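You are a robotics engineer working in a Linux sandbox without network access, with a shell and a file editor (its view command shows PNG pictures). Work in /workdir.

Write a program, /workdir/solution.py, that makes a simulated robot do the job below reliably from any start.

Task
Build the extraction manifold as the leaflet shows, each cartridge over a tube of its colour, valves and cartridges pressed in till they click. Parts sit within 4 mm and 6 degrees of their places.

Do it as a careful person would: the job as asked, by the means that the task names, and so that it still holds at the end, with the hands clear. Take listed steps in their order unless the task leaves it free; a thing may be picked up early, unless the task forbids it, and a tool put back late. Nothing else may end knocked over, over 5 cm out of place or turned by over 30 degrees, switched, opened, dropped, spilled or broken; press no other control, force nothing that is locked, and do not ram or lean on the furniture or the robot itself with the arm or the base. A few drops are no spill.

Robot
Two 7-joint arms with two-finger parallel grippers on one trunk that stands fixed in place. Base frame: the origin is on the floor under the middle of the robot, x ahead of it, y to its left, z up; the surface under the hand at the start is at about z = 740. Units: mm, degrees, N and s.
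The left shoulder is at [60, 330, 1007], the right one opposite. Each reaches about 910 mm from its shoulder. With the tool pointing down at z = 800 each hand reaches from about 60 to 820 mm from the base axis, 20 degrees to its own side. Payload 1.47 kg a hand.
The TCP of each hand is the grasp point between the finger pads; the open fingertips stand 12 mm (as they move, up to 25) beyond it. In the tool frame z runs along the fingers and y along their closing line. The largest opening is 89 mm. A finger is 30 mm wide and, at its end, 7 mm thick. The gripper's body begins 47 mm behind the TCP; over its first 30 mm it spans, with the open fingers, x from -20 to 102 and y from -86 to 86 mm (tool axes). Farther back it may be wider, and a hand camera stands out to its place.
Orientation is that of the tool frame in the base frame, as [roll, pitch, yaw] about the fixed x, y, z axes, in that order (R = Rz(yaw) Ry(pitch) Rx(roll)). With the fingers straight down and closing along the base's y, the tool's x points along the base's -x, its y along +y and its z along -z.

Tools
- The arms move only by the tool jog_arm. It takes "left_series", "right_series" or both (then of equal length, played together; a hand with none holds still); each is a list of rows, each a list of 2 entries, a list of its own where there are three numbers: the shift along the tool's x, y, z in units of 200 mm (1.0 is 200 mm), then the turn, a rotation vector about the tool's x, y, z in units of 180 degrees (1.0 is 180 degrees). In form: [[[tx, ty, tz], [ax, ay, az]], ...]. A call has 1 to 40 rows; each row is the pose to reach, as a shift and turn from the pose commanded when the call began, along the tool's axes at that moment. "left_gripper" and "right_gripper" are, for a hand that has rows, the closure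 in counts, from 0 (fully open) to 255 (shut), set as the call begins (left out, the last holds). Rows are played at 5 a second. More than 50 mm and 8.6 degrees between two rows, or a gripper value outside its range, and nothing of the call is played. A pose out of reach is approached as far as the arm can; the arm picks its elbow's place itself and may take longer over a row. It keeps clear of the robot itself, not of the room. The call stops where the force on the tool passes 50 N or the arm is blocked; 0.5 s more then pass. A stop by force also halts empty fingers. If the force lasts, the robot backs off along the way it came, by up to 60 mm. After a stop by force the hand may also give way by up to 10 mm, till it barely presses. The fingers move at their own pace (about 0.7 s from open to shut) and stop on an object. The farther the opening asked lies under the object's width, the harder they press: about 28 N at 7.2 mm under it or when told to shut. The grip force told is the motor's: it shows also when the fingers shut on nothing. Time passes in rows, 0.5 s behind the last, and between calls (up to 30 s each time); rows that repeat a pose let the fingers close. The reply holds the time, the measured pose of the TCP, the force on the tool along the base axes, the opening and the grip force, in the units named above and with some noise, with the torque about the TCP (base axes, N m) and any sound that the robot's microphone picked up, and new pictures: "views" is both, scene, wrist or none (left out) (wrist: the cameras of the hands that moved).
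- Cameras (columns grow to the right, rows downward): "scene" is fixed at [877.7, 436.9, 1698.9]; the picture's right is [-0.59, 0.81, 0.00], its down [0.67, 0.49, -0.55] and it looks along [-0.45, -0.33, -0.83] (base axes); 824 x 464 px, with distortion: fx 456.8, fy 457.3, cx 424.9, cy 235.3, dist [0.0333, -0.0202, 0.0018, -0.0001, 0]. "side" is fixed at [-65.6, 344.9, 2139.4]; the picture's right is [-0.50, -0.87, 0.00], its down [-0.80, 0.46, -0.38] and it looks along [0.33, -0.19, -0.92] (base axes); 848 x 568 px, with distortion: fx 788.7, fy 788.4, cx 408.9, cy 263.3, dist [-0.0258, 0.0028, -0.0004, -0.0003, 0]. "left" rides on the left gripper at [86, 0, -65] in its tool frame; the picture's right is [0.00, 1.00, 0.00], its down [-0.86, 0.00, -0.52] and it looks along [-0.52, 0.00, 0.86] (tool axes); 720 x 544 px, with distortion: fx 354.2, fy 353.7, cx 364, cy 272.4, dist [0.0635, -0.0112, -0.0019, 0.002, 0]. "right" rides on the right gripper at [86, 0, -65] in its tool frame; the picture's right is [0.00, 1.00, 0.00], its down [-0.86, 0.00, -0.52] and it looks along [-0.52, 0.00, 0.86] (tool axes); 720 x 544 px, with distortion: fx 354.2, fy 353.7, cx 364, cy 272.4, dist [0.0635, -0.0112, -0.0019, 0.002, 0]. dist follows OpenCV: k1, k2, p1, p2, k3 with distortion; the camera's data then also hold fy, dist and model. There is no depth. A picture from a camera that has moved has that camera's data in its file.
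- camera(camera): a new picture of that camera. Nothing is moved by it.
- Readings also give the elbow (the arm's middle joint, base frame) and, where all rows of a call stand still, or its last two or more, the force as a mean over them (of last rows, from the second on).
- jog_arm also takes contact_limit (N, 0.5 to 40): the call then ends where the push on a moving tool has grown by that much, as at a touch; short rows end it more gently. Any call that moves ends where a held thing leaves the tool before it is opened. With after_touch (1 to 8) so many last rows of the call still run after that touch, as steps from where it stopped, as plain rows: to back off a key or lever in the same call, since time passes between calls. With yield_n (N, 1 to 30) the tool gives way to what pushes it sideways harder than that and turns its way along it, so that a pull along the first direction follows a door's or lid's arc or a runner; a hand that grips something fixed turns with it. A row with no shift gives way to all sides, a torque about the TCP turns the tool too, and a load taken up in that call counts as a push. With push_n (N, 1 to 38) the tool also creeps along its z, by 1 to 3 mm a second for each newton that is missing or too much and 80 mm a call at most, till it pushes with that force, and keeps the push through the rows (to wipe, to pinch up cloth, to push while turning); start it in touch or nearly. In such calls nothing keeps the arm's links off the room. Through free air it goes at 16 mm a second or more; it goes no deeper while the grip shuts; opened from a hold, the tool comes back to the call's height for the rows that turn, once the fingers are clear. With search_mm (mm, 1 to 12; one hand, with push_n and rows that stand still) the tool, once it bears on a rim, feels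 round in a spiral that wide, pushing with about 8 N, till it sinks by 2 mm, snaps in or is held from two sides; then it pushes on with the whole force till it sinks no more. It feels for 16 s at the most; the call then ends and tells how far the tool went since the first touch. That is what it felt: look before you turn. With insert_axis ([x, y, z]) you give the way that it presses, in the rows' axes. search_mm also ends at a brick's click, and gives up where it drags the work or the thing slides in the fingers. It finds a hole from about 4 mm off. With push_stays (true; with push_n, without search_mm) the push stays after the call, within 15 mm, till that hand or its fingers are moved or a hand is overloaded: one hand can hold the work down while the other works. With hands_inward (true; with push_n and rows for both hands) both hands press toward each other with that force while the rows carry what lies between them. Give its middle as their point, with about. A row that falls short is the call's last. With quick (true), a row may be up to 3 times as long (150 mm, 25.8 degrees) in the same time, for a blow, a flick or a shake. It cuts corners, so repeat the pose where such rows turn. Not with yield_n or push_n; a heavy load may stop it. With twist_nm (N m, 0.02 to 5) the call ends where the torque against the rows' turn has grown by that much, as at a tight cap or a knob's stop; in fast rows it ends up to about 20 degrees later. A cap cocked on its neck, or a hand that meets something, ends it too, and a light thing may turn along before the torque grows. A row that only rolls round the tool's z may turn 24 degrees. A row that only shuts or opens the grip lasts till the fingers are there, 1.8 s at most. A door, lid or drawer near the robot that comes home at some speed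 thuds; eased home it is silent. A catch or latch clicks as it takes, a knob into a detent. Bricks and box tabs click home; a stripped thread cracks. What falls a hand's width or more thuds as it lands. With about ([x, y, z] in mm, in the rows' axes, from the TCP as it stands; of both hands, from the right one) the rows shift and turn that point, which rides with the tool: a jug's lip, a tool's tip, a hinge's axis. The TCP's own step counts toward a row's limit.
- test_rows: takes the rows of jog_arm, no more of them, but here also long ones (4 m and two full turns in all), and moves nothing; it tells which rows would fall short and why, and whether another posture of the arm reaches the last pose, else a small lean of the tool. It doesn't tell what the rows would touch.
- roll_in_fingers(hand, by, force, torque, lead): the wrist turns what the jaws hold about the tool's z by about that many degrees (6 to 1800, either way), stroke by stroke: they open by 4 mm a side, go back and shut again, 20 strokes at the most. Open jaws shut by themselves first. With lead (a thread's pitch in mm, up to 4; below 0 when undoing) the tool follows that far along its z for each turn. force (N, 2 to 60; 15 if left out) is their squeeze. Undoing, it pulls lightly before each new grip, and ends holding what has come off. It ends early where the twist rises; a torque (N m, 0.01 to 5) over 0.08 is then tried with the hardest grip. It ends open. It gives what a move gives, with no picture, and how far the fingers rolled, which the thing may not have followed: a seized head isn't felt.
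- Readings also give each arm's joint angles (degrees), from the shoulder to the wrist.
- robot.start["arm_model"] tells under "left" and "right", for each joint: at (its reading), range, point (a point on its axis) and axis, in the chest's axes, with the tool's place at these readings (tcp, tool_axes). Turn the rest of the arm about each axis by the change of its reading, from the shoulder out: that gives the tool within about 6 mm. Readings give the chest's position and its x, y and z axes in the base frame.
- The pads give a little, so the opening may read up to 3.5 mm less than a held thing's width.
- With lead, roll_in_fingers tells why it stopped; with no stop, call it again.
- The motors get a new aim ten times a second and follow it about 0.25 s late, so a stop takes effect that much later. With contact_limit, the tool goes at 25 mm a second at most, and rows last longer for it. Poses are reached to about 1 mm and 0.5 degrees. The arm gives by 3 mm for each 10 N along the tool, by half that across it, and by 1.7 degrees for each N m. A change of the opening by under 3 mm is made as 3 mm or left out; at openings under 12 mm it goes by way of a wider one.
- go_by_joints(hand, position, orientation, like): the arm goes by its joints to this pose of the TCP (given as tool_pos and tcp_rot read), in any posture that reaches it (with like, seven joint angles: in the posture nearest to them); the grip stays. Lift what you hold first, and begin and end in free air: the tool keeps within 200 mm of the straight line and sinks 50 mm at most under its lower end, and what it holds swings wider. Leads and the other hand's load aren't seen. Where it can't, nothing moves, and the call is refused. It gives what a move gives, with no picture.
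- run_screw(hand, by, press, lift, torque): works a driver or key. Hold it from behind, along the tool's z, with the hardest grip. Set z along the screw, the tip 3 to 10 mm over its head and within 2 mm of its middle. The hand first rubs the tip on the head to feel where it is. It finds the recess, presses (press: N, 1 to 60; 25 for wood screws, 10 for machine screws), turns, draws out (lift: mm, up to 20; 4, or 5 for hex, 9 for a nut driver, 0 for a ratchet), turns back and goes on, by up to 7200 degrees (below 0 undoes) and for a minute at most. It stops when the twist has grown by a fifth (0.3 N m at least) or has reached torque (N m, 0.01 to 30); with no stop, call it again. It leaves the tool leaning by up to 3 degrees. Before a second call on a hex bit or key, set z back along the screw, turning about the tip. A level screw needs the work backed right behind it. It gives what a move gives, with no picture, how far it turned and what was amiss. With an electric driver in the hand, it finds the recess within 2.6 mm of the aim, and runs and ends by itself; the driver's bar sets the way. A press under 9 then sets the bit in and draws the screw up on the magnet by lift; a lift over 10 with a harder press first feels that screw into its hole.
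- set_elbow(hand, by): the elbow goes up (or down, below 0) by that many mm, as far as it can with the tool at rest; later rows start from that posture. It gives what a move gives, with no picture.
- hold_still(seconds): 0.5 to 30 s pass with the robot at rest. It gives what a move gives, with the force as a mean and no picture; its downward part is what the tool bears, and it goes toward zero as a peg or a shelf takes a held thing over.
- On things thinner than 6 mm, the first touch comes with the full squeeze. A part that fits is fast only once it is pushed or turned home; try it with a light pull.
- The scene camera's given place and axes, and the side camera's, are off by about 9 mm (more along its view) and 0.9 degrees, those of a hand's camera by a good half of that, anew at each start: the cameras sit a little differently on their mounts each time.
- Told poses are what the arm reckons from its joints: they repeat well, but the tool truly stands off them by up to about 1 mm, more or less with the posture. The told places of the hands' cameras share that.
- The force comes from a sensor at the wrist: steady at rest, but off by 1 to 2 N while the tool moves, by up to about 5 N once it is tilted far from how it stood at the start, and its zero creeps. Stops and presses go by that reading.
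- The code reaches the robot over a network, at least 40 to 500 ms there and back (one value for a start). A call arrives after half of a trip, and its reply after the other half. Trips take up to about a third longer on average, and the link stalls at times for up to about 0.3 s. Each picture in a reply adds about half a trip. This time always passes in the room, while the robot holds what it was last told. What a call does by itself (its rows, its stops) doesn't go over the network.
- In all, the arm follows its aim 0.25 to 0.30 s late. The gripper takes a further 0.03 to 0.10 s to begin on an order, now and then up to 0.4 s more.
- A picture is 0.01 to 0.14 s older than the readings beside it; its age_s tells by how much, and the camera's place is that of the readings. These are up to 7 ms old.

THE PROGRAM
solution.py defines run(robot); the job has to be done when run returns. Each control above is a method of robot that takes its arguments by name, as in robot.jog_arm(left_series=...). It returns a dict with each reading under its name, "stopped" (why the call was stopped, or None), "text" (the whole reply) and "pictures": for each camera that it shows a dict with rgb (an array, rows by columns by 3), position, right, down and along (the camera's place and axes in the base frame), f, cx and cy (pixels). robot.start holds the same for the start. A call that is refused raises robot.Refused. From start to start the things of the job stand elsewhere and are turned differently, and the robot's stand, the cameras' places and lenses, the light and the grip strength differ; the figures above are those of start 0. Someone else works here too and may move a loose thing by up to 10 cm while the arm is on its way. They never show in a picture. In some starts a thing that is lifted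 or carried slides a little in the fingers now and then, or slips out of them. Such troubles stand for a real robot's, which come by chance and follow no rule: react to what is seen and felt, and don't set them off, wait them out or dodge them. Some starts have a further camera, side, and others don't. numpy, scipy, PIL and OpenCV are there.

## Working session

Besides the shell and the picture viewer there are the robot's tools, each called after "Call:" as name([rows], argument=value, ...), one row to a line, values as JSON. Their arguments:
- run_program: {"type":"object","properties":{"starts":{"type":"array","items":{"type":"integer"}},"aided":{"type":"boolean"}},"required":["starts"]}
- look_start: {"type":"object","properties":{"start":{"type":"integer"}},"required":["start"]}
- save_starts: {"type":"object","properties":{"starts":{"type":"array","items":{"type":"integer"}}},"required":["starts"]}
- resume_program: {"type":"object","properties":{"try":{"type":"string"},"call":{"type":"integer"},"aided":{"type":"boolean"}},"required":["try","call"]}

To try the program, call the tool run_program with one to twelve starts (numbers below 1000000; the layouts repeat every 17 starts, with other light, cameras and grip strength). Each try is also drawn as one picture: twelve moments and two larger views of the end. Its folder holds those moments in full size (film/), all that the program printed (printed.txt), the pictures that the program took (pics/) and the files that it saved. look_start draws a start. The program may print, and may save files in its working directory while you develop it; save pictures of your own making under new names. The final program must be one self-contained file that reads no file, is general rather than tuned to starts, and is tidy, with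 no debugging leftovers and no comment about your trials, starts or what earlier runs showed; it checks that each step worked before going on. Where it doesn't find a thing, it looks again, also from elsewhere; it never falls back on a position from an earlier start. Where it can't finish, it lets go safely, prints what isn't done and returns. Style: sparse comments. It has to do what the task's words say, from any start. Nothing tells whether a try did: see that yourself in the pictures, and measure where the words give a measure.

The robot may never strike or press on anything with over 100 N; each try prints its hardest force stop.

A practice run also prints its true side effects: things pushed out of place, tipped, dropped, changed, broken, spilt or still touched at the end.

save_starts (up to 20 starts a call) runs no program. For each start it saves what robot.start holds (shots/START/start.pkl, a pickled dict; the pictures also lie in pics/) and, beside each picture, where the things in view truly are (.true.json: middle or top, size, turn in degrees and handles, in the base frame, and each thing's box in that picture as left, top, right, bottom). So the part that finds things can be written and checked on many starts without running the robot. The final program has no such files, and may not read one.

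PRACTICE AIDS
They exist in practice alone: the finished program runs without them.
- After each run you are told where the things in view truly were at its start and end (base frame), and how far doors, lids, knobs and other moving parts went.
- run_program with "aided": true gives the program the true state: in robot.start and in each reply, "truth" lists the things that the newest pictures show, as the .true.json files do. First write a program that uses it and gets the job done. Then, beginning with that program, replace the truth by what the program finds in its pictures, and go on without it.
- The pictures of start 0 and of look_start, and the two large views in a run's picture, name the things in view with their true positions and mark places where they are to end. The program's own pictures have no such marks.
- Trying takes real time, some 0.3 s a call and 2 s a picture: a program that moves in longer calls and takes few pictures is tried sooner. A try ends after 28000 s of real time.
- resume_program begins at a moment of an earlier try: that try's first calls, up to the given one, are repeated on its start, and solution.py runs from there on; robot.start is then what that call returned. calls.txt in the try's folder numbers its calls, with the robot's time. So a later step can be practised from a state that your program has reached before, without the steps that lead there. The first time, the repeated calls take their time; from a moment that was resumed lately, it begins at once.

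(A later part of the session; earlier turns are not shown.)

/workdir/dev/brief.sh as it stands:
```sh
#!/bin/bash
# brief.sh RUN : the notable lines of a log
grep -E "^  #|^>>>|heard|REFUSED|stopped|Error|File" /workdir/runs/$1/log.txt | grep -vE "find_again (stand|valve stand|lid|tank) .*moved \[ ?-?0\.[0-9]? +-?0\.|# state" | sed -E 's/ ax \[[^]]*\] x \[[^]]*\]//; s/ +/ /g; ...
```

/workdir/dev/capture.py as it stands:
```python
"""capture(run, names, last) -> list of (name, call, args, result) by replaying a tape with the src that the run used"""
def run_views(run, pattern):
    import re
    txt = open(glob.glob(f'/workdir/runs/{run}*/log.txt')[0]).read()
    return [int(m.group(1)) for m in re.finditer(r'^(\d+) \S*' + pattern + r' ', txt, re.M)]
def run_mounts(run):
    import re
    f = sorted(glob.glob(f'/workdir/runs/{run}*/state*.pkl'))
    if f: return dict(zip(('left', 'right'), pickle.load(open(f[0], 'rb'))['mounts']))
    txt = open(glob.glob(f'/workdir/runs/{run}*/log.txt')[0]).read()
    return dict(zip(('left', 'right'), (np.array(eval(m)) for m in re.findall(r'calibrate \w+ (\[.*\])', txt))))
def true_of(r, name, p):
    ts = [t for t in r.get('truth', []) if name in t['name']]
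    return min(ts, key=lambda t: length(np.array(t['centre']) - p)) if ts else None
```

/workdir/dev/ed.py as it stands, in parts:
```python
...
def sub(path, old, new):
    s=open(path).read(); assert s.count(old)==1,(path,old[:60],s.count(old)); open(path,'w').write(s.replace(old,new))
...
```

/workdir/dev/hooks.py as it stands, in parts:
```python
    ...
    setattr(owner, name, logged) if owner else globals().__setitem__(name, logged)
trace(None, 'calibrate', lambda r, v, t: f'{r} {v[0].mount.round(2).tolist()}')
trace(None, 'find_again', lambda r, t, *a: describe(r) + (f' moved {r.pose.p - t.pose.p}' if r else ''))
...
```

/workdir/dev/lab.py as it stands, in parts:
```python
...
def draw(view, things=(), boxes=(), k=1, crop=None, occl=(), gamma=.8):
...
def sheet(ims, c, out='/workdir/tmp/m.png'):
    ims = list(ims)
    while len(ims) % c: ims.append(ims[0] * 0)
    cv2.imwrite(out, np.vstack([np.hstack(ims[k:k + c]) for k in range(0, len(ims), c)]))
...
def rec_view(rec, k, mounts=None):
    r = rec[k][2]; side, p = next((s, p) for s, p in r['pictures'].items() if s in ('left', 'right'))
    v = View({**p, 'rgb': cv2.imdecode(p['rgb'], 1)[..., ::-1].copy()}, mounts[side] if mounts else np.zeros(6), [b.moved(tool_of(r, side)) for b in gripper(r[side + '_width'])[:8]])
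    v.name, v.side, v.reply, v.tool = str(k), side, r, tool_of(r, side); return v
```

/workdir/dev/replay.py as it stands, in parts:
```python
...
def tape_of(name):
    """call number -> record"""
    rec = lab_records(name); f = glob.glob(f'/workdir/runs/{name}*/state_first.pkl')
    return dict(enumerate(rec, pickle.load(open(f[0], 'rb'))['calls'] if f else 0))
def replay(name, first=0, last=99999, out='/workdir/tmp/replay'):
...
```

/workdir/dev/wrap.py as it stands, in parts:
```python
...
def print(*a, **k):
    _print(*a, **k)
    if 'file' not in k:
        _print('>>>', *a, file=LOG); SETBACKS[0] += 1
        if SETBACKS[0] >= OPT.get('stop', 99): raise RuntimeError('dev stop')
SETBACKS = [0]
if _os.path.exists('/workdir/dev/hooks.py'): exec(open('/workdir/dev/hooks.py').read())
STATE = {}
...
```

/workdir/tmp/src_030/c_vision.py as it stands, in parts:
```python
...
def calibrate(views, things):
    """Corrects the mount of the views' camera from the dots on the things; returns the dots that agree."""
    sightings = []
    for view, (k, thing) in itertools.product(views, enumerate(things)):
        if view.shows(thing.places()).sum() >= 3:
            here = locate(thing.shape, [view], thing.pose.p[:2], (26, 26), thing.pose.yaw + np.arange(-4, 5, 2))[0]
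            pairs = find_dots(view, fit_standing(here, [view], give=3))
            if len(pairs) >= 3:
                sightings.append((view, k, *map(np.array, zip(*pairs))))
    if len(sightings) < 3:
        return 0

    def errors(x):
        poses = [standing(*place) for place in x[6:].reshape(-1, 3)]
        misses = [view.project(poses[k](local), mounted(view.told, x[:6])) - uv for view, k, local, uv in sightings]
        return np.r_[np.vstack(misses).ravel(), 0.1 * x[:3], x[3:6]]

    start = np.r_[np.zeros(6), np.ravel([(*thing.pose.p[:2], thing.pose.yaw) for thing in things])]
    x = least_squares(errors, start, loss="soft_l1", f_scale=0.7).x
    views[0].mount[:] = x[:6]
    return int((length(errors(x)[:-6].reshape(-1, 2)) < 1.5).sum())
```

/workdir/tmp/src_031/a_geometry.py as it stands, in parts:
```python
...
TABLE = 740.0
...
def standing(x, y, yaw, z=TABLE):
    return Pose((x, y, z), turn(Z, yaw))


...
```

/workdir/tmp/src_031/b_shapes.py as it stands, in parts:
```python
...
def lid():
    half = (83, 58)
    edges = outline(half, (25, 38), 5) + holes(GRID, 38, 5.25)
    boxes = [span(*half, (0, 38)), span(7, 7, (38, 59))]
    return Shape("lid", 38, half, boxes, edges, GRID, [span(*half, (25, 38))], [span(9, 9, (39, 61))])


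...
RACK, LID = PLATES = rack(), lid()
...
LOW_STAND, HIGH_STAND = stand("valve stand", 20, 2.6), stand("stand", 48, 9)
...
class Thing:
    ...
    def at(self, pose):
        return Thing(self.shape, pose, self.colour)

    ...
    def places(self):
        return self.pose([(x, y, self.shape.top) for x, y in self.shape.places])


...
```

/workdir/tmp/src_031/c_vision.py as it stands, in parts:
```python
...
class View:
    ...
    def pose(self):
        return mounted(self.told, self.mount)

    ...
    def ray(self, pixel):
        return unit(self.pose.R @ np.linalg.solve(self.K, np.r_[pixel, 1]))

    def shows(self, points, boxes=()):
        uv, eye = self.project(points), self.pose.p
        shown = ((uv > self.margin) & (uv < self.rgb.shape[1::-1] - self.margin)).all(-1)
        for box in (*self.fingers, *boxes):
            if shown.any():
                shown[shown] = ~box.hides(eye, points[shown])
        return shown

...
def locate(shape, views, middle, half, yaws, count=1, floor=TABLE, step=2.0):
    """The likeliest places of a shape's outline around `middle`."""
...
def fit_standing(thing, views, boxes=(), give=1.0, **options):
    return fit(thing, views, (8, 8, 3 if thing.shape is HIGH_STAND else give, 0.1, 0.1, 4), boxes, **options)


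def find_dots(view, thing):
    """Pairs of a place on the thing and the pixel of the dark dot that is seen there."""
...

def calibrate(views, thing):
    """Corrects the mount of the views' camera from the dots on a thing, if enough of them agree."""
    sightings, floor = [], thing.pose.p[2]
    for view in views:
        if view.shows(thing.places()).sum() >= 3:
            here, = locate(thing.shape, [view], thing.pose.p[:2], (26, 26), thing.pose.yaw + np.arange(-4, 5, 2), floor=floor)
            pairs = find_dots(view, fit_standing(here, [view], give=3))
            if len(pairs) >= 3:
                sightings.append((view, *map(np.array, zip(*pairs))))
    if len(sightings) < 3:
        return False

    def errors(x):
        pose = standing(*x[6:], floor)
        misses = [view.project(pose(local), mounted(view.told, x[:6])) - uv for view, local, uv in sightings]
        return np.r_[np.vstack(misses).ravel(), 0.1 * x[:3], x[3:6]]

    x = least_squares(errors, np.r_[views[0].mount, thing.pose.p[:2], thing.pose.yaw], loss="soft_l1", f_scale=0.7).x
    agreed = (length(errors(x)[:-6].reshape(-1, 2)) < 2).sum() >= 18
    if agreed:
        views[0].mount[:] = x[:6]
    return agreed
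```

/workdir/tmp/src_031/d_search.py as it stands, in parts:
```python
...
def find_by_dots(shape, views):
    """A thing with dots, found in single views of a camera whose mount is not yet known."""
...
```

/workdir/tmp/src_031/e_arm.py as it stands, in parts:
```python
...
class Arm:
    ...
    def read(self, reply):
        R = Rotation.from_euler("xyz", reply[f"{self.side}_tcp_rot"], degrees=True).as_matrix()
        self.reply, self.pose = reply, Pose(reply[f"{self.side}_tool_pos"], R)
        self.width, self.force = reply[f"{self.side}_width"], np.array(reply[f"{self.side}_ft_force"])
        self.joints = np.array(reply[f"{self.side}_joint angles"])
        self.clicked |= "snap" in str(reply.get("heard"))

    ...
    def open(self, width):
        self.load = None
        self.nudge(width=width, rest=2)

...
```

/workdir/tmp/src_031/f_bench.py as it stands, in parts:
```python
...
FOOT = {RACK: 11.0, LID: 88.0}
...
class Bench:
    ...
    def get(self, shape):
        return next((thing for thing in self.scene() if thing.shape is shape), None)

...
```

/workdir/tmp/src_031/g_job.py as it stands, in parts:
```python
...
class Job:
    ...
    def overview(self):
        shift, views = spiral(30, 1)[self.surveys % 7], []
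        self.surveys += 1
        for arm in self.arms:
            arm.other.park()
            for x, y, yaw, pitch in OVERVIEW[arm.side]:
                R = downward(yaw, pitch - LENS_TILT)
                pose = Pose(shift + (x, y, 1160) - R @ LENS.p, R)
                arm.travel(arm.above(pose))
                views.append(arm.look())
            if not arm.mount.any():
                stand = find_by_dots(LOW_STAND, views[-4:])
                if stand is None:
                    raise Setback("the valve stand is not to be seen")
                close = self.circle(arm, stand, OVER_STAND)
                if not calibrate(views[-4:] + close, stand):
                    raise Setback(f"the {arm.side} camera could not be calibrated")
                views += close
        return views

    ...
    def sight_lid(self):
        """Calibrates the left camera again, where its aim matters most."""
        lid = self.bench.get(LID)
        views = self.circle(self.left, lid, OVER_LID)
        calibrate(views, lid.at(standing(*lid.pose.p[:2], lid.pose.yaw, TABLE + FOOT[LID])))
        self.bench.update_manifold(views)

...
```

View /workdir/tmp/m.png

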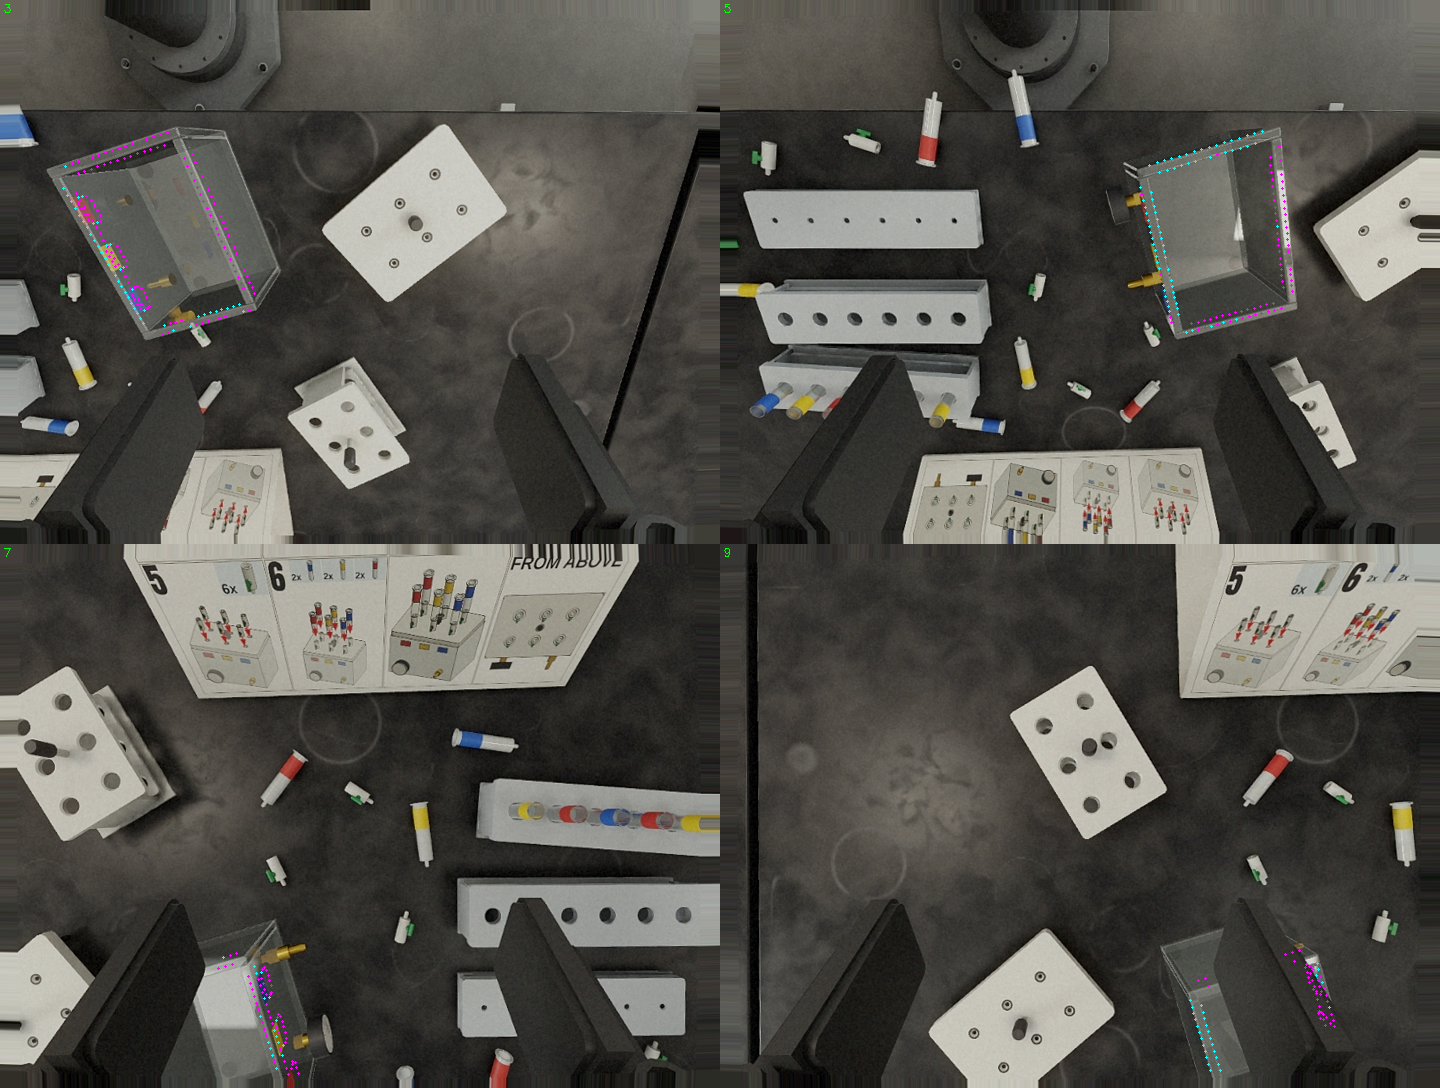

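```bash
cd /workdir && cat > tmp/a2.py <<'E'
exec(open('/workdir/dev/replay.py').read())
run=sys.argv[1]
T=tape_of(run)
M={'left':np.zeros(6),'right':np.zeros(6)}
ks=[k for k in T if k and not isinstance(T[k][2],str) and T[k][2]['pictures']]
V=[rec_view(T,k,M) for k in ks[:9]]
for v in V: print(v.name,v.side,v.told.p, v.reply['pictures'][v.side].get('age_s'))
p=V[0].reply['pictures']['left']; print({k:p[k] for k in p if k!='rgb'})
stand=find_by_dots(LOW_STAND,V[:4]); print(stand.pose.p,stand.pose.yaw)
thing=stand
S=[]
for view in V:
    if view.shows(thing.places()).sum() >= 3:
        here, = locate(thing.shape, [view], thing.pose.p[:2], (26, 26), thing.pose.yaw + np.arange(-4, 5, 2))
        f=fit_standing(here, [view], give=3)
        pairs = find_dots(view, f)
        print(view.name,len(pairs),f.pose.p,f.pose.yaw,f.support)
        S.append((view,pairs,f))
print(calibrate(V,stand),M['left'])
for view,pairs,f in S:
    if pairs:
        pts=[view.pose.p+view.ray(uv)*(760-view.pose.p[2])/view.ray(uv)[2] for _,uv in pairs]
        print(view.name,np.array(pts)[:,:2].round(1).tolist())
sheet([draw(v,[f]) for v,_,f in S],3)
E
python3 tmp/a2.py 031_start54
```

```text
3 left [ 300.   449.8 1159.4] 0.028
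5 left [ 299.8  150.  1159.8] 0.029
7 left [ 601.7  149.9 1159.9] 0.023
9 left [ 601.1  450.6 1159.6] 0.033
11 left [ 381.1  -96.6 1008.1] 0.055
15 left [ 380.9  -96.9 1008. ] 0.046
17 left [213.5 -96.8 966.8] 0.025
19 left [380.   70.5 967. ] 0.04
21 left [ 380.8  -75.6 1006.4] 0.027
{'position': array([ 300. ,  449.8, 1159.4]), 'right': array([-0.,  1.,  0.]), 'down': array([0.94, 0.  , 0.34]), 'along': array([ 0.34,  0.  , -0.94]), 'f': 354.2, 'cx': 364.0, 'cy': 272.4, 'fy': 353.7, 'dist': array([ 0.06, -0.01, -0.  ,  0.  ,  0.  ]), 'model': 'radial', 'age_s': 0.028}
[380.21 -96.48 748.01] 89.94773580524983
5 6 [380.2  -96.46 748.06] 89.94547874563595 0.9253731343283582
7 2 [386.54 -84.18 742.33] 90.3059100221017 0.8823529411764706
11 6 [385.98 -84.29 747.97] 90.04968808855406 0.9626865671641791
15 6 [390.28 -91.49 747.58] 89.98624178427592 0.9925373134328358
17 6 [379.95 -96.16 744.73] 90.01146804658254 0.917910447761194
19 6 [378.72 -84.67 745.05] 89.6908048730502 0.917910447761194
21 6 [378.85 -88.6  747.45] 90.01348257780728 0.9402985074626866
True [ 4.68 -3.05 -0.46 -1.17  0.23  0.3 ]
5 [[385.4, -196.6], [385.7, -156.0], [385.9, -115.1], [386.2, -74.5], [386.4, -33.5], [386.8, 7.3]]
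7 [[375.4, -196.7], [375.9, 8.2]]
11 [[383.8, -192.6], [383.8, -151.3], [384.0, -110.3], [384.1, -69.1], [384.4, -27.8], [384.5, 13.6]]
15 [[384.0, -191.7], [384.5, -150.7], [384.7, -109.7], [385.0, -68.5], [385.3, -27.0], [385.5, 14.8]]
17 [[386.0, -193.4], [386.1, -152.1], [386.5, -110.9], [386.7, -69.5], [387.0, -28.1], [387.3, 13.4]]
19 [[383.6, -196.8], [383.8, -154.6], [384.2, -112.4], [384.5, -70.6], [384.9, -28.9], [385.1, 12.3]]
21 [[384.0, -194.7], [384.2, -152.8], [384.4, -111.5], [384.5, -70.4], [384.7, -29.5], [384.9, 11.3]]
```

View /workdir/tmp/m.png

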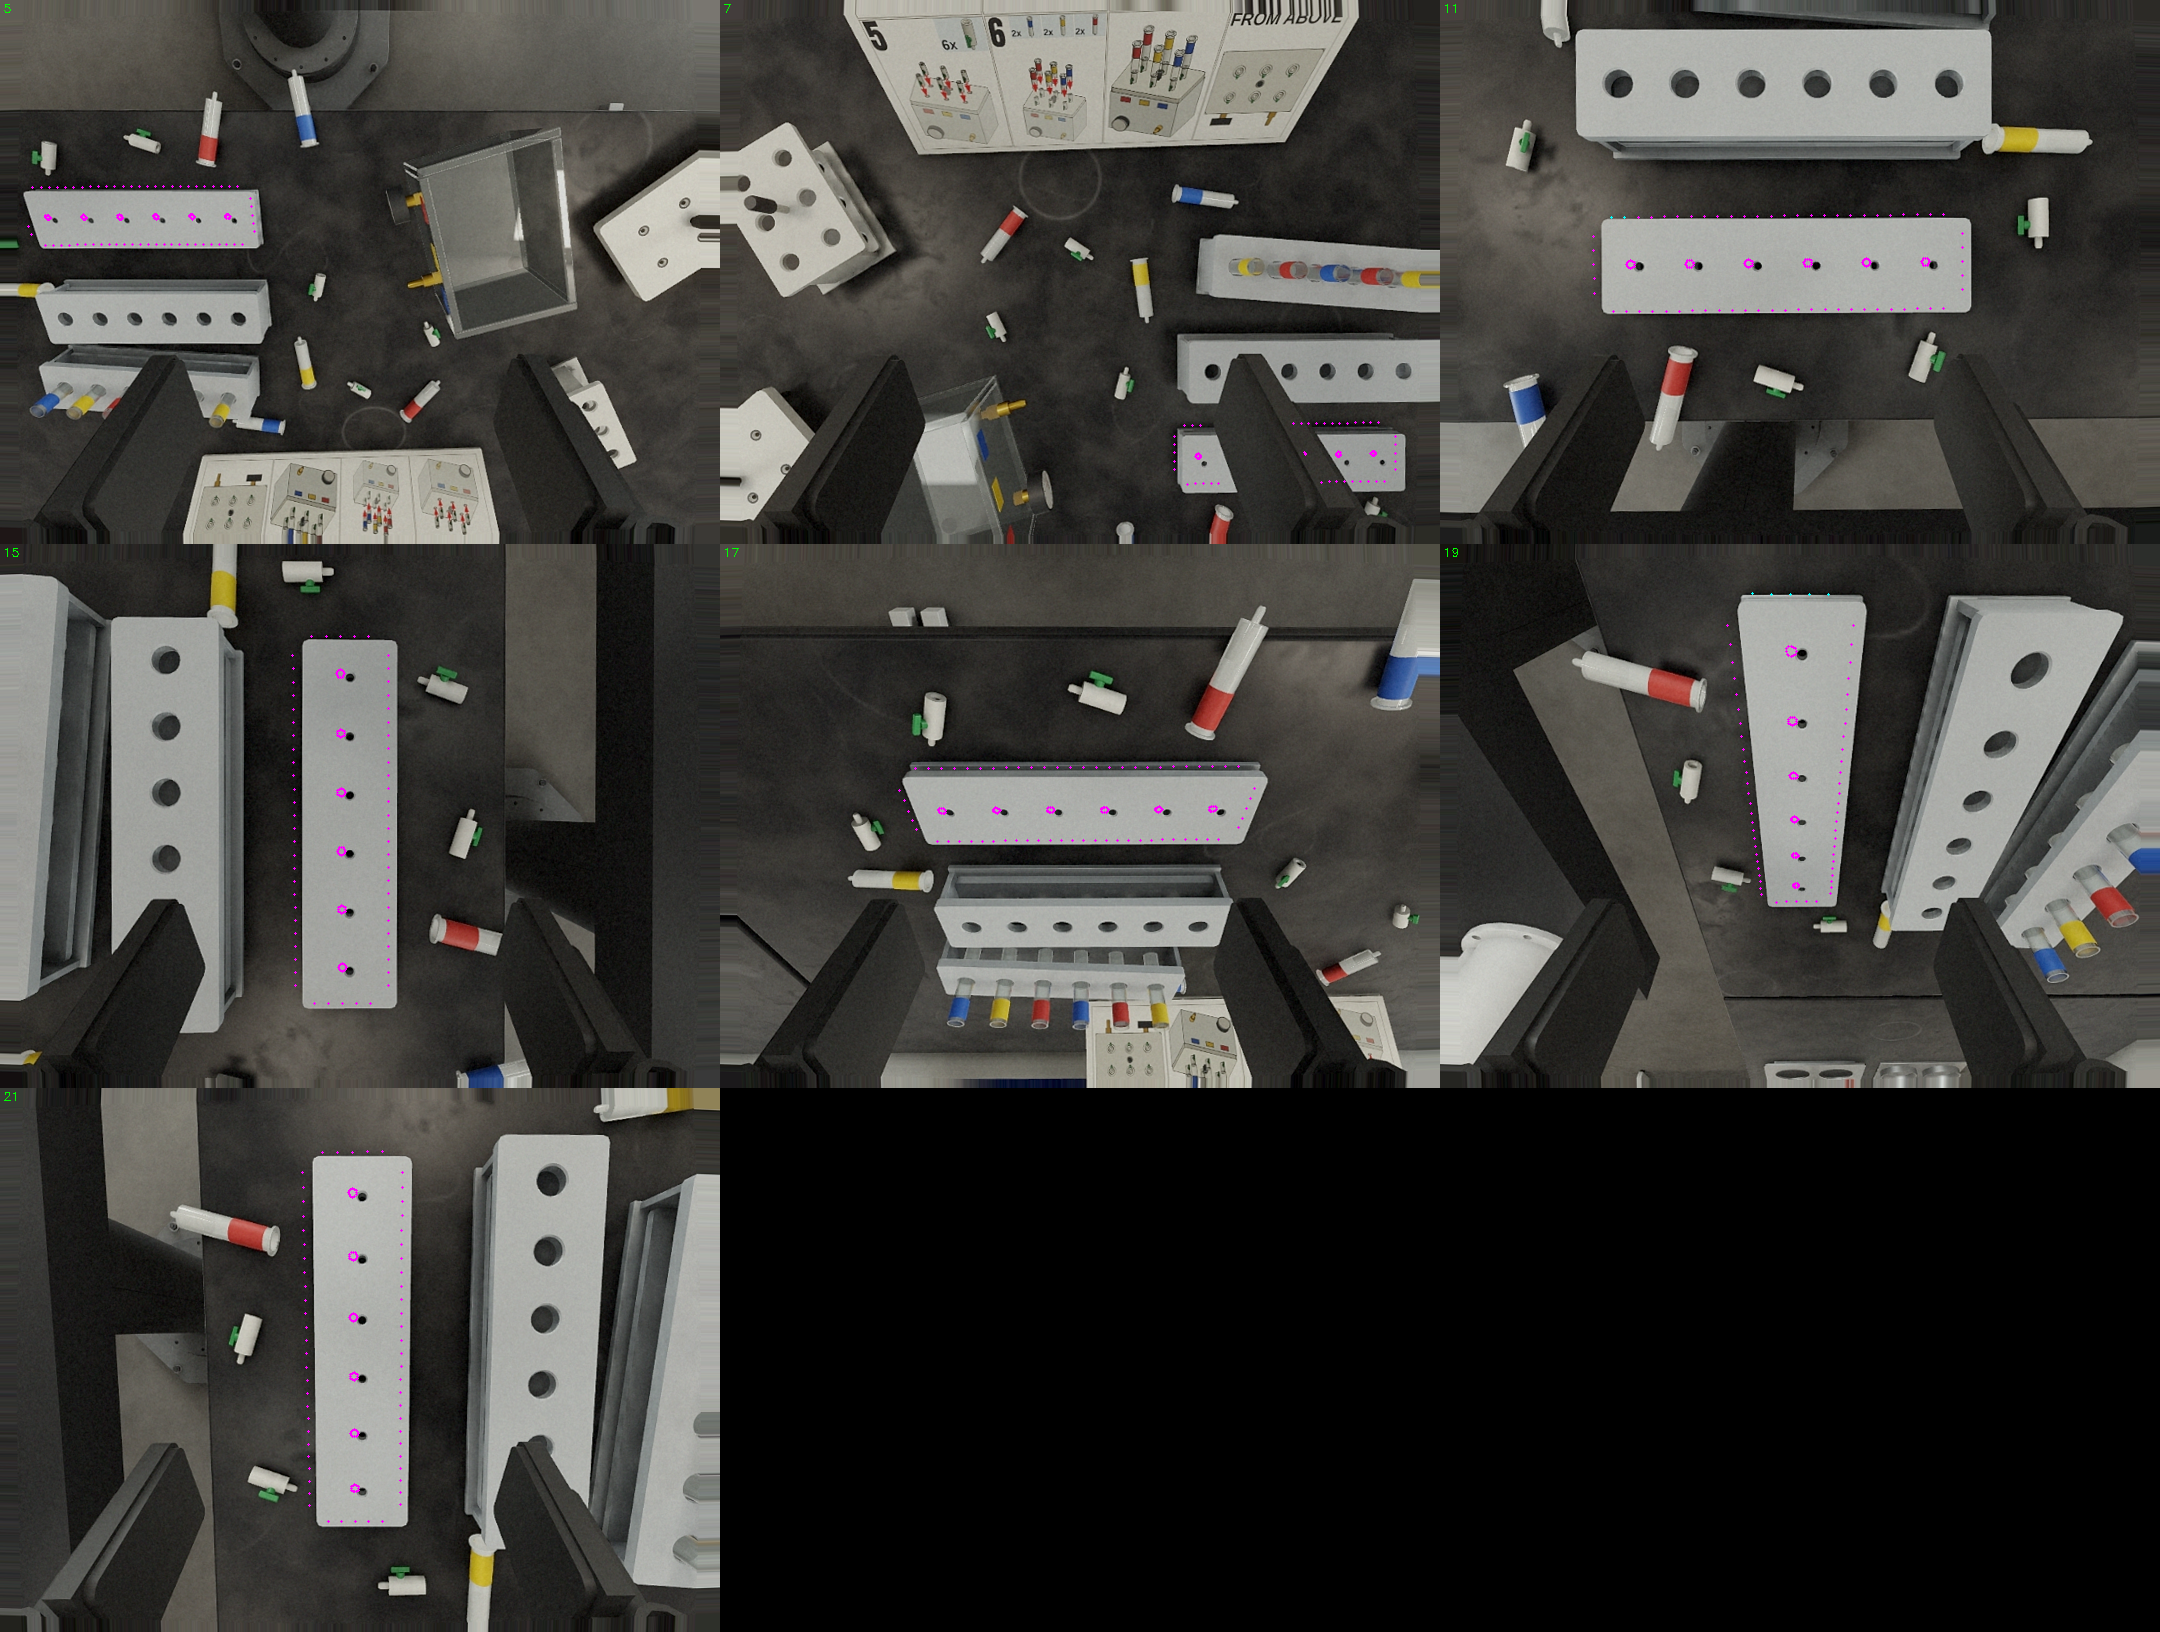

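```bash
cd /workdir && cat dev/ed.py && cat > tmp/e1.py <<'E'
exec(open('/workdir/dev/ed.py').read())
sub(C,'''def calibrate(views, thing):''','''def calibrate(views, thing, floor):''')
sub(C,'''    sightings, floor = [], thing.pose.p[2]
''','''    sightings = []
''')
sub(G,'calibrate(views[-4:] + close, stand)','calibrate(views[-4:] + close, stand, TABLE)')
sub(G,'calibrate(views, lid.at(standing(*lid.pose.p[:2], lid.pose.yaw, TABLE + FOOT[LID])))','calibrate(views, lid, TABLE + FOOT[LID])')
sub('/workdir/dev/hooks.py',"lambda r, v, t: f'{r} {v[0].mount","lambda r, v, *a: f'{r} {v[0].mount")
E
python3 tmp/e1.py; grep -h calibrate runs/031_*/log.txt | grep '#' | cut -c1-100 | head -60
```

```text
B,C,D,E_,F,G=[f'/workdir/src/{n}.py' for n in ('b_shapes','c_vision','d_search','e_arm','f_bench','g_job')]
A='/workdir/src/a_geometry.py'
def sub(path, old, new):
    s=open(path).read(); assert s.count(old)==1,(path,old[:60],s.count(old)); open(path,'w').write(s.replace(old,new))
def between(path, first, until, new):
    s=open(path).read(); assert s.count(first)==1,(path,first,s.count(first)); i=s.index(first); j=s.index(until,i+len(first)) if until else len(s); open(path,'w').write(s[:i]+new+s[j:])
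  # calibrate True [3.43, 0.03, -5.04, -0.22, 0.37, -0.4]
  # calibrate True [-1.27, 1.29, 0.66, -0.14, -0.13, -0.29]
  # calibrate True [3.51, -1.72, -6.96, -0.78, 0.37, -0.11]
  # calibrate True [-0.53, -3.6, 3.49, -0.25, -0.01, -0.31]
  # calibrate True [4.3, 4.47, 1.62, 0.48, 0.25, -0.46]
  # calibrate True [0.4, -1.51, 4.48, 0.27, -0.27, -0.21]
  # calibrate True [-2.42, 1.08, -0.02, -0.31, 0.31, -0.3]
  # calibrate True [-2.03, -1.54, -1.85, -0.18, 0.02, 0.34]
  # calibrate True [-2.18, 1.65, 0.98, -0.17, 0.27, -0.38]
  # calibrate True [7.56, -0.12, -3.04, 0.52, 0.28, -0.09]
  # calibrate True [0.17, 2.79, 0.73, -0.24, 0.51, 0.03]
  # calibrate True [7.12, -0.33, -2.96, 0.44, 0.41, -0.19]
  # calibrate False [0.0, 0.0, 0.0, 0.0, 0.0, 0.0]
  # calibrate False [0.0, 0.0, 0.0, 0.0, 0.0, 0.0]
  # calibrate False [0.0, 0.0, 0.0, 0.0, 0.0, 0.0]
  # calibrate False [0.0, 0.0, 0.0, 0.0, 0.0, 0.0]
  # calibrate True [1.19, -3.31, 6.65, 0.08, -0.11, -0.37]
  # calibrate True [1.56, 1.81, 0.89, 0.07, -0.07, -0.24]
  # calibrate True [0.75, -4.04, 6.88, -0.07, 0.03, -0.2]
  # calibrate True [-1.63, 0.78, -2.2, 0.44, 0.37, -0.72]
  # calibrate True [0.53, -12.78, -3.55, -1.09, -0.32, -0.76]
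  # calibrate True [-0.51, -0.7, -3.52, 0.07, 0.17, -0.33]
  # calibrate True [4.68, -3.05, -0.46, -1.17, 0.23, 0.3]
  # calibrate True [-3.39, -1.87, -2.32, 0.12, -0.06, -0.35]
  # calibrate True [2.7, -0.69, -2.38, 0.13, -0.03, 0.13]
  # calibrate True [-2.1, -0.41, -0.45, 0.03, 0.12, 0.46]
  # calibrate True [2.29, -0.75, -5.48, -0.01, 0.05, 0.03]
  # calibrate True [2.71, -0.65, -0.93, -0.15, 0.22, 0.19]
  # calibrate True [1.68, 0.68, -1.15, 0.12, -0.06, 0.17]
  # calibrate True [2.92, 1.07, 1.74, 0.37, 0.19, -0.02]
  # calibrate True [-5.93, 1.13, 6.96, 0.47, 0.16, -0.35]
  # calibrate True [-1.88, -2.44, -0.15, 0.21, -0.43, -0.46]
  # calibrate True [-4.14, -0.06, 7.77, 0.15, -0.29, 0.08]
  # calibrate True [2.07, 3.2, -2.89, 1.15, 0.11, 0.11]
  # calibrate True [3.4, -0.28, -0.71, -0.27, 0.12, 0.25]
  # calibrate True [1.82, 2.72, -5.09, 0.95, 0.18, 0.16]
  # calibrate True [2.72, 1.3, 1.35, -0.06, -0.32, -0.22]
  # calibrate True [0.86, 1.83, -2.14, 0.27, -0.25, 0.08]
  # calibrate True [2.7, 0.78, 4.01, -0.12, -0.29, -0.24]
```

```bash
cd /workdir && bash dev/brief.sh 031_start48 200 | sed -n 1,400p | grep -n -B12 -A6 ">>>" | head -120
```

```text
57-inspect_rod valve [ 730. -167.4 748.6] TRUE err [0. 0.6 0.6] yaw -4.0 tilt 90 sup 0.93/198
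58-grasp_for valve right final True open 32 yaw -180 lean 0 room 5.5
59-measure_offered valve [ 435.2 -288.7 937.6] TRUE err [0.2 0.3 1.6] yaw -6.0 tilt 45 sup 0.78/156 shift [ 0.5 0.8 -0.8] roll 8 tilt [ 0.3 -0. ]
60-measure_held valve [415.3 348.3 782.2] TRUE err [0.3 1.3 0.2] yaw 2.0 tilt 0 sup 0.82/75 tipshift [-2. -0.3 -0.1] roll 0.4 tilt [ 0.7 -0.6]
61-measure_slide 0.34 yaw 2.0 tilt 1 sup 0.00/0.0
62-375 plug_in>press>bear l [595.7 238.7 906.4] F [ 2.2 -2.8 21.9] w 11.2 heard: snap
63-press height -3.8 in True click True goal [596.9 239.3 910. ]
64-put ====================valve [596.5 238.2 876.4] TRUE err [0.5 0.2 1.4] yaw 2.0 tilt 5 sup 0.00/0.0
65-grasp_for valve right final True open 34 yaw -180 lean 0 room 10.0
66-inspect_rod valve [357.5 48.6 744.9] TRUE err [ 0.5 0.6 -0.1] yaw 117.0 tilt 90 sup 0.89/210
67-grasp_for valve right final True open 35 yaw -180 lean 0 room 10.0
68-395 fetch>hand_over>look l [ 438.5 -234. 983.6] F [ 0.3 -0.8 0. ] w 33.6 PIC heard: thud stopped in row 1 (right hand): the held thing left the tool; the comma
69:>>> Setback: the valve slipped out of the right hand
70-396 recover>open l [ 438.5 -234. 983.6] F [ 0.3 -0.8 0. ] w 40.0 heard: thud
71-survey valve stand[435, -89]0.82 stand[655, -89]0.93 stand[545, -89]0.92 leaflet[819, 165]0.80 blue cartridge[756, 43]0.96 blue cartridge[824, -83]0.96 valve[409, 106]0.92 yellow cartridge[738, -37]0.
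72-grasp_for valve right final True open 34 yaw -180 lean 0 room 10.0
73-inspect_rod valve [392.6 97.6 744.5] TRUE err [ 0.6 0.6 -0.5] yaw 130.0 tilt 90 sup 0.88/210
74-grasp_for valve right final True open 34 yaw -180 lean 0 room 10.0
75-measure_offered valve [ 435.7 -290.2 937.7] TRUE err [0.7 0.8 0.7] yaw -179.0 tilt 44 sup 0.93/135 shift [8.6 2.3 0.1] roll 178 tilt [-0.8 0.3]
76-measure_held valve [415.3 346.7 782.4] TRUE err [0.3 1.7 0.4] yaw 2.0 tilt 0 sup 0.79/74 tipshift [-0.2 -0.1 -0. ] roll -0.2 tilt [0.1 0.2]
77-measure_slide 0.26 yaw 2.0 tilt 1 sup 0.00/0.0
78-461 plug_in>press>bear l [504.2 191.1 908.2] F [ 4.2 -1.7 17.7] w 11.2 heard: snap
79-press height -2.4 in True click True goal [505.4 190.7 910.4]
80-put ====================valve [505.7 187.4 876.1] TRUE err [-0.3 0.4 1.1] yaw 1.0 tilt 4 sup 0.00/0.0
81-grasp_for valve right final False open 33 yaw -24 lean 0 room 5.0
82-inspect_rod valve [ 483. -153.6 745. ] TRUE err [-0. 0.4 0. ] yaw 120.0 tilt 90 sup 0.86/210
83-grasp_for valve right final False open 27 yaw -16 lean 0 room 2.5
84-grasp_for valve right final True open 34 yaw -180 lean 0 room 10.0
85-inspect_rod valve [ 495. -285.7 744.8] TRUE err [ 0. 0.3 -0.2] yaw 103.0 tilt 90 sup 0.87/209
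86-grasp_for valve right final False open 28 yaw 0 lean 0 room 10.0
87-494 put_away>lay_down>set_down>travel r [ 495. -286.8 912.2] F [-0.2 0.1 0.4] w 0.0 heard: thud stopped (right hand): the held thing left the tool; the commanded pose
88:>>> Setback: the valve slipped out of the right hand
89-survey valve stand[435, -89]0.77 stand[545, -89]0.92 stand[655, -89]0.90 leaflet[820, 166]0.85 blue cartridge[756, 43]0.96 blue cartridge[824, -83]0.95 yellow cartridge[739, -37]0.89 yellow cartridge[
90-grasp_for valve right final True open 34 yaw -180 lean 0 room 10.0
91-inspect_rod valve [ 550.7 -422.7 745. ] TRUE err [ 0.7 1.3 -0. ] yaw -140.0 tilt 90 sup 0.90/199
92-grasp_for valve right final True open 34 yaw -180 lean 0 room 10.0
93-measure_offered valve [ 437.5 -284.2 933.4] TRUE err [0.5 0.8 1.4] yaw 125.0 tilt 45 sup 0.78/159 shift [ 1.7 -2.1 -0.3] roll -115 tilt [-0.5 -0.7]
94-measure_held valve [415. 347.3 783. ] TRUE err [-0. 1.3 -0. ] yaw 3.0 tilt 0 sup 0.76/77 tipshift [-0.8 -0.2 -0.1] roll -1.1 tilt [ 0.5 -0.3]
95-measure_slide 0.12 yaw 2.0 tilt 0 sup 0.00/0.0
96-554 plug_in>press>bear l [550.9 188.6 908.5] F [ 0.6 -0.8 10. ] w 11.2 heard: snap
97-press height -1.7 in True click True goal [551.9 188.2 910. ]
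98-put ====================valve [551.8 188.7 876.4] TRUE err [-0.2 0.7 1.4] yaw 2.0 tilt 3 sup 0.00/0.0
99:>>> Setback: no valve is to be had
100-survey valve stand[435, -89]0.76 stand[545, -89]0.94 stand[656, -89]0.89 leaflet[819, 165]0.87 blue cartridge[756, 43]0.95 blue cartridge[824, -84]0.94 yellow cartridge[739, -37]0.88 yellow cartridge[
101:>>> Setback: no valve is to be had
102-survey valve stand[435, -89]0.75 stand[545, -89]0.94 stand[655, -89]0.90 leaflet[820, 165]0.84 blue cartridge[756, 43]0.94 blue cartridge[824, -83]0.93 yellow cartridge[658, -326]0.89 yellow cartridge
103:>>> Setback: no valve is to be had
104-survey valve stand[435, -90]0.77 stand[546, -89]0.92 stand[655, -89]0.90 leaflet[820, 166]0.84 blue cartridge[824, -83]0.94 blue cartridge[756, 43]0.93 yellow cartridge[659, -326]0.89 yellow cartridge
105:>>> Setback: no valve is to be had
106-survey valve stand[435, -89]0.81 stand[655, -89]0.94 stand[545, -89]0.88 leaflet[819, 165]0.82 blue cartridge[756, 43]0.95 blue cartridge[824, -83]0.95 yellow cartridge[739, -37]0.89 yellow cartridge[
107:>>> Setback: no valve is to be had
108-survey valve stand[435, -89]0.76 stand[545, -89]0.93 stand[655, -89]0.90 leaflet[819, 166]0.84 blue cartridge[756, 43]0.96 blue cartridge[824, -83]0.94 yellow cartridge[739, -37]0.89 yellow cartridge[
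109:>>> Setback: no valve is to be had
110:>>> Not done: the valve is not put in
111:>>> Not done: the red cartridge is not put in
112- File "solution.py", line 2017, in run
113- File "solution.py", line 1911, in run
114- File "solution.py", line 1904, in report
115- File "solution.py", line 1975, in print
116- if SETBACKS[0] >= OPT.get('stop', 99): raise RuntimeError('dev stop')
117-RuntimeError: dev stop
```

```bash
cd /workdir && sed -n '/^386 /,/^398 /p' runs/031_start48/log.txt | cut -c1-220; echo ...; sed -n '/^470 /,/^496 /p' runs/031_start48/log.txt | cut -c1-220; cat dev/track.py; python3 dev/track.py 031_start48 2>&1 | tail -40
```

```text
386 fetch>inspect_rod>views_of>look r [412.3 114.  908.5] F [0. 0. 0.] w 88.0 PIC 
  # find_again valve stand [435.4 -88.7 740. ] yaw 90.1 sup 0.86/219 moved [0.4 0.3 0. ]
  # inspect_rod valve [357.5  48.6 744.9] ax [-0.9, -0.44, -0.02] x [-0.42, 0.87, -0.26] TRUE err [ 0.5  0.6 -0.1] yaw 117.0 tilt 90 sup 0.89/210
  # grasp_for valve right final True open 35 yaw -180 lean 0 room 10.0
387 fetch>pick>travel r [346.1  43.5 909. ] F [0.6 0.2 0.4] w 88.0  
388 fetch>pick>jog r [346.5  42.4 876.1] F [0.4 0.2 0.3] w 34.8  
389 pick>descend>feel>jog r [345.7  42.6 790.9] F [ 0.2 -0.2  0.1] w 34.8  
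390 pick>descend>feel>jog r [346.8  43.3 767.9] F [ 0.3 -0.1  0.3] w 34.8  
391 fetch>pick>grip r [346.9  43.3 768.6] F [ 0.5 -0.6  2.9] w 15.2  
392 fetch>pick>rise r [347.2  43.1 912.3] F [0.2 0.  0.4] w 15.2  
393 fetch>hand_over>travel r [ 435.1 -310.   940. ] F [0.8 0.9 0.2] w 10.4  
394 fetch>hand_over>travel l [ 438.7 -234.1  984.4] F [ 0.3 -0.9 -0.1] w 18.4  
395 fetch>hand_over>look l [ 438.5 -234.   983.6] F [ 0.3 -0.8  0. ] w 33.6 PIC  heard: thud stopped in row 1 (right hand): the held thing left the tool; the comma
>>> Setback: the valve slipped out of the right hand
396 recover>open l [ 438.5 -234.   983.6] F [ 0.3 -0.8  0. ] w 40.0   heard: thud
397 recover>open r [ 435.  -310.   940.1] F [1.  0.8 0.3] w 30.0  
398 recover r [ 434.4 -352.9  981.9] F [0.9 1.  0. ] w 30.0  
...
470 fetch>inspect_rod>views_of>travel r [518.2 -76.3 909.3] F [0.2 0.1 0.6] w 88.4  
471 fetch>inspect_rod>views_of>look r [518.1 -76.4 909.1] F [0.  0.  0.2] w 88.4 PIC 
  # find_again valve stand [435.  -89.2 739.9] yaw 90.1 sup 0.93/268 moved [-0.2  0.2 -0.5]
  # find_again stand [545.4 -89.2 737.4] yaw 90.0 sup 0.92/250 moved [ 0.   0.2 -0.8]
  # inspect_rod valve [ 483.  -153.6  745. ] ax [-0.87, -0.49, -0.03] x [-0.46, 0.84, -0.28] TRUE err [-0.   0.4  0. ] yaw 120.0 tilt 90 sup 0.86/210
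  # grasp_for valve right final False open 27 yaw -16 lean 0 room 2.5
472 fetch>pick>travel r [ 488.9 -153.   908.9] F [ 0.1  0.  -0.1] w 88.4  
473 fetch>pick>jog r [ 488.6 -152.6  877.2] F [ 0.3 -0.1  0.4] w 27.2  
474 pick>descend>feel>jog r [ 488.9 -152.3  791.2] F [0.2 0.  0.4] w 27.2  
475 pick>descend>feel>jog r [ 489.5 -152.4  766.4] F [0.1 0.1 0.2] w 27.2  
476 fetch>pick>grip r [ 490.1 -152.4  768.8] F [ 1.3 -0.4  3.7] w 15.2  
477 fetch>pick>draw_out r [ 490.9 -152.1  769.7] F [0.3 0.  0.5] w 15.2  
478 fetch>pick>rise r [ 490.3 -152.3  912.5] F [ 0.2  0.  -0.1] w 15.2  
479 put_away>lay_down>set_down>travel r [ 503.2 -286.5  913.4] F [0.7 0.2 0.2] w 15.2  
480 put_away>lay_down>set_down>jog r [ 502.9 -286.1  796.2] F [0.  0.  0.7] w 15.2  
481 lay_down>set_down>feel>jog r [ 502.8 -286.   768.8] F [ 0.2 -0.1  0.4] w 15.2  touch
482 lay_down>set_down>let_go>open r [ 502.8 -285.9  768.7] F [0.3 0.  0.4] w 24.0  
483 lay_down>set_down>let_go>rise r [ 503.  -285.9  909.5] F [-0.1  0.2  0.1] w 24.0  
  # grasp_for valve right final True open 34 yaw -180 lean 0 room 10.0
484 fetch>inspect_rod>views_of>travel r [ 458.2 -292.2  923.2] F [ 1.2 -0.7  1.1] w 24.0  
485 fetch>inspect_rod>views_of>look r [ 458.5 -292.1  923. ] F [ 1.3 -0.6  1.4] w 88.8 PIC 
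486 fetch>inspect_rod>views_of>travel r [ 583.  -280.8  906.9] F [-0.3  0.1  0.1] w 88.8  
487 fetch>inspect_rod>views_of>look r [ 582.8 -280.7  906.9] F [-0.2  0.3  0. ] w 88.8 PIC 
  # inspect_rod valve [ 495.  -285.7  744.8] ax [-0.98, -0.22, -0.02] x [-0.21, 0.94, -0.29] TRUE err [ 0.   0.3 -0.2] yaw 103.0 tilt 90 sup 0.87/209
  # grasp_for valve right final False open 28 yaw 0 lean 0 room 10.0
488 fetch>pick>travel r [ 494.7 -286.4  909.1] F [0.1 0.2 0.5] w 88.8  
489 fetch>pick>jog r [ 495.3 -284.6  876.4] F [ 0.1 -0.2  0.6] w 28.8  
490 pick>descend>feel>jog r [ 495.6 -285.6  792.1] F [0.3 0.2 0.7] w 28.8  
491 pick>descend>feel>jog r [ 494.7 -286.   766.7] F [0.1 0.2 0.5] w 28.8  
492 fetch>pick>grip r [ 495.2 -286.   768.6] F [-0.6 -0.2  4.5] w 15.2  
493 fetch>pick>rise r [ 494.5 -285.9  910.8] F [ 0.2 -0.1  0. ] w 15.2  
494 put_away>lay_down>set_down>travel r [ 495.  -286.8  912.2] F [-0.2  0.1  0.4] w 0.0   heard: thud stopped (right hand): the held thing left the tool; the commanded pose
>>> Setback: the valve slipped out of the right hand
495 recover>open l [ 330.   540.1 1090.2] F [-0.4 -0.6  0.5] w 30.4  
496 recover>open r [ 495.1 -286.7  912.4] F [0.  0.2 0.5] w 30.0  
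"""track.py RUN name first last: truth of a thing relative to the nearest hand"""
exec(open('/workdir/dev/replay.py').read())
run,name,a,b=sys.argv[1:5]; T=tape_of(run); last=None
for k in range(int(a),int(b)+1):
    if k not in T or isinstance(T[k][2],str): continue
    r=T[k][2]; best=None
    for side in ('left','right'):
        tool=tool_of(r,side); t=true_of(r,name,tool.p)
        if t and (best is None or length(tool.p-t['centre'])<best[0]): best=(length(tool.p-t['centre']),side,tool,t)
    if best:
        _,side,tool,t=best; key=(t['centre'],t['yaw'],t['tilt'])
        if key!=last: print(k,T[k][0][:3],'t',r['time'],side[0],t['centre'],'yaw',t['yaw'],'tilt',t['tilt'],'in tool',tool.local(np.array(t['centre'])).round(1),'relyaw %.0f'%wrap(t['yaw']-tool.yaw),'w',r[side+'_width'],r[side+'_grip_force'],r.get('heard') or '')
        last=key
Traceback (most recent call last):
  File "/workdir/dev/track.py", line 3, in <module>
    run,name,a,b=sys.argv[1:5]; T=tape_of(run); last=None
    ^^^^^^^^^^^^
ValueError: not enough values to unpack (expected 4, got 1)
```

```bash
cd /workdir && cat > tmp/a3.py <<'E'
exec(open('/workdir/dev/replay.py').read())
run,name,a,b=sys.argv[1:5]; T=tape_of(run); last=None
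for k in range(int(a),int(b)+1):
    if k not in T or isinstance(T[k][2],str): continue
    r=T[k][2]
    now=[(tuple(t['centre']),t['yaw'],t['tilt']) for t in r.get('truth',[]) if name in t['name']]
    if last is not None and now!=last: print(k,T[k][0][:4],r['time'],[n for n in now if n not in last],'w',r['left_width'],r['right_width'],r['left_grip_force'],r['right_grip_force'],r.get('heard') or '')
    last=now
E
python3 tmp/a3.py 031_start48 valve 388 420;  python3 tmp/a3.py 031_start48 valve 488 520
```

```text
391 jog_ 998.6 [((357.0, 50.0, 745.0), 117.0, 90)] w 18.4 15.2 0.0 28.0 
392 jog_ 1000.9 [((357.0, 50.0, 889.0), 116.0, 90)] w 18.4 15.2 0.0 28.1 
393 go_b 1006.1 [((432.0, -282.0, 929.0), -127.0, 45)] w 18.4 10.4 0.1 28.2 
395 jog_ 1010.6 [((270.0, -28.0, 743.0), 29.0, 2)] w 33.6 0.0 0.1 22.4 thud
396 jog_ 1012.8 [((164.0, 158.0, 55.0), 27.0, 90)] w 40.0 0.0 0.0 22.5 thud
401 go_b 1026.9 [((164.0, 157.0, 55.0), 27.0, 90)] w 40.0 30.0 0.0 0.0 
411 jog_ 1055.2 [((165.0, 157.0, 55.0), 27.0, 90)] w 88.4 88.8 0.1 0.1 
414 go_b 1064.8 [((165.0, 157.0, 55.0), 28.0, 90)] w 88.4 88.8 0.0 0.0 
492 jog_ 1270.3 [((495.0, -285.0, 746.0), 102.0, 91)] w 18.4 15.2 0.1 28.6 
493 jog_ 1272.5 [((494.0, -285.0, 888.0), 101.0, 91)] w 18.4 15.2 0.1 27.9 
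494 go_b 1274.5 [((540.0, -428.0, 753.0), 15.0, 106)] w 18.4 0.0 0.1 22.7 thud
495 jog_ 1276.1 [((550.0, -424.0, 745.0), -140.0, 90)] w 30.4 0.0 0.1 22.6 
499 jog_ 1288.4 [((165.0, 154.0, 55.0), 28.0, 90)] w 88.0 30.0 0.1 0.1 
500 go_b 1295.9 [((166.0, 154.0, 55.0), 28.0, 90)] w 88.0 30.0 0.0 0.0 
514 jog_ 1330.0 [((166.0, 154.0, 55.0), 29.0, 90)] w 88.0 88.8 0.1 0.1 
```

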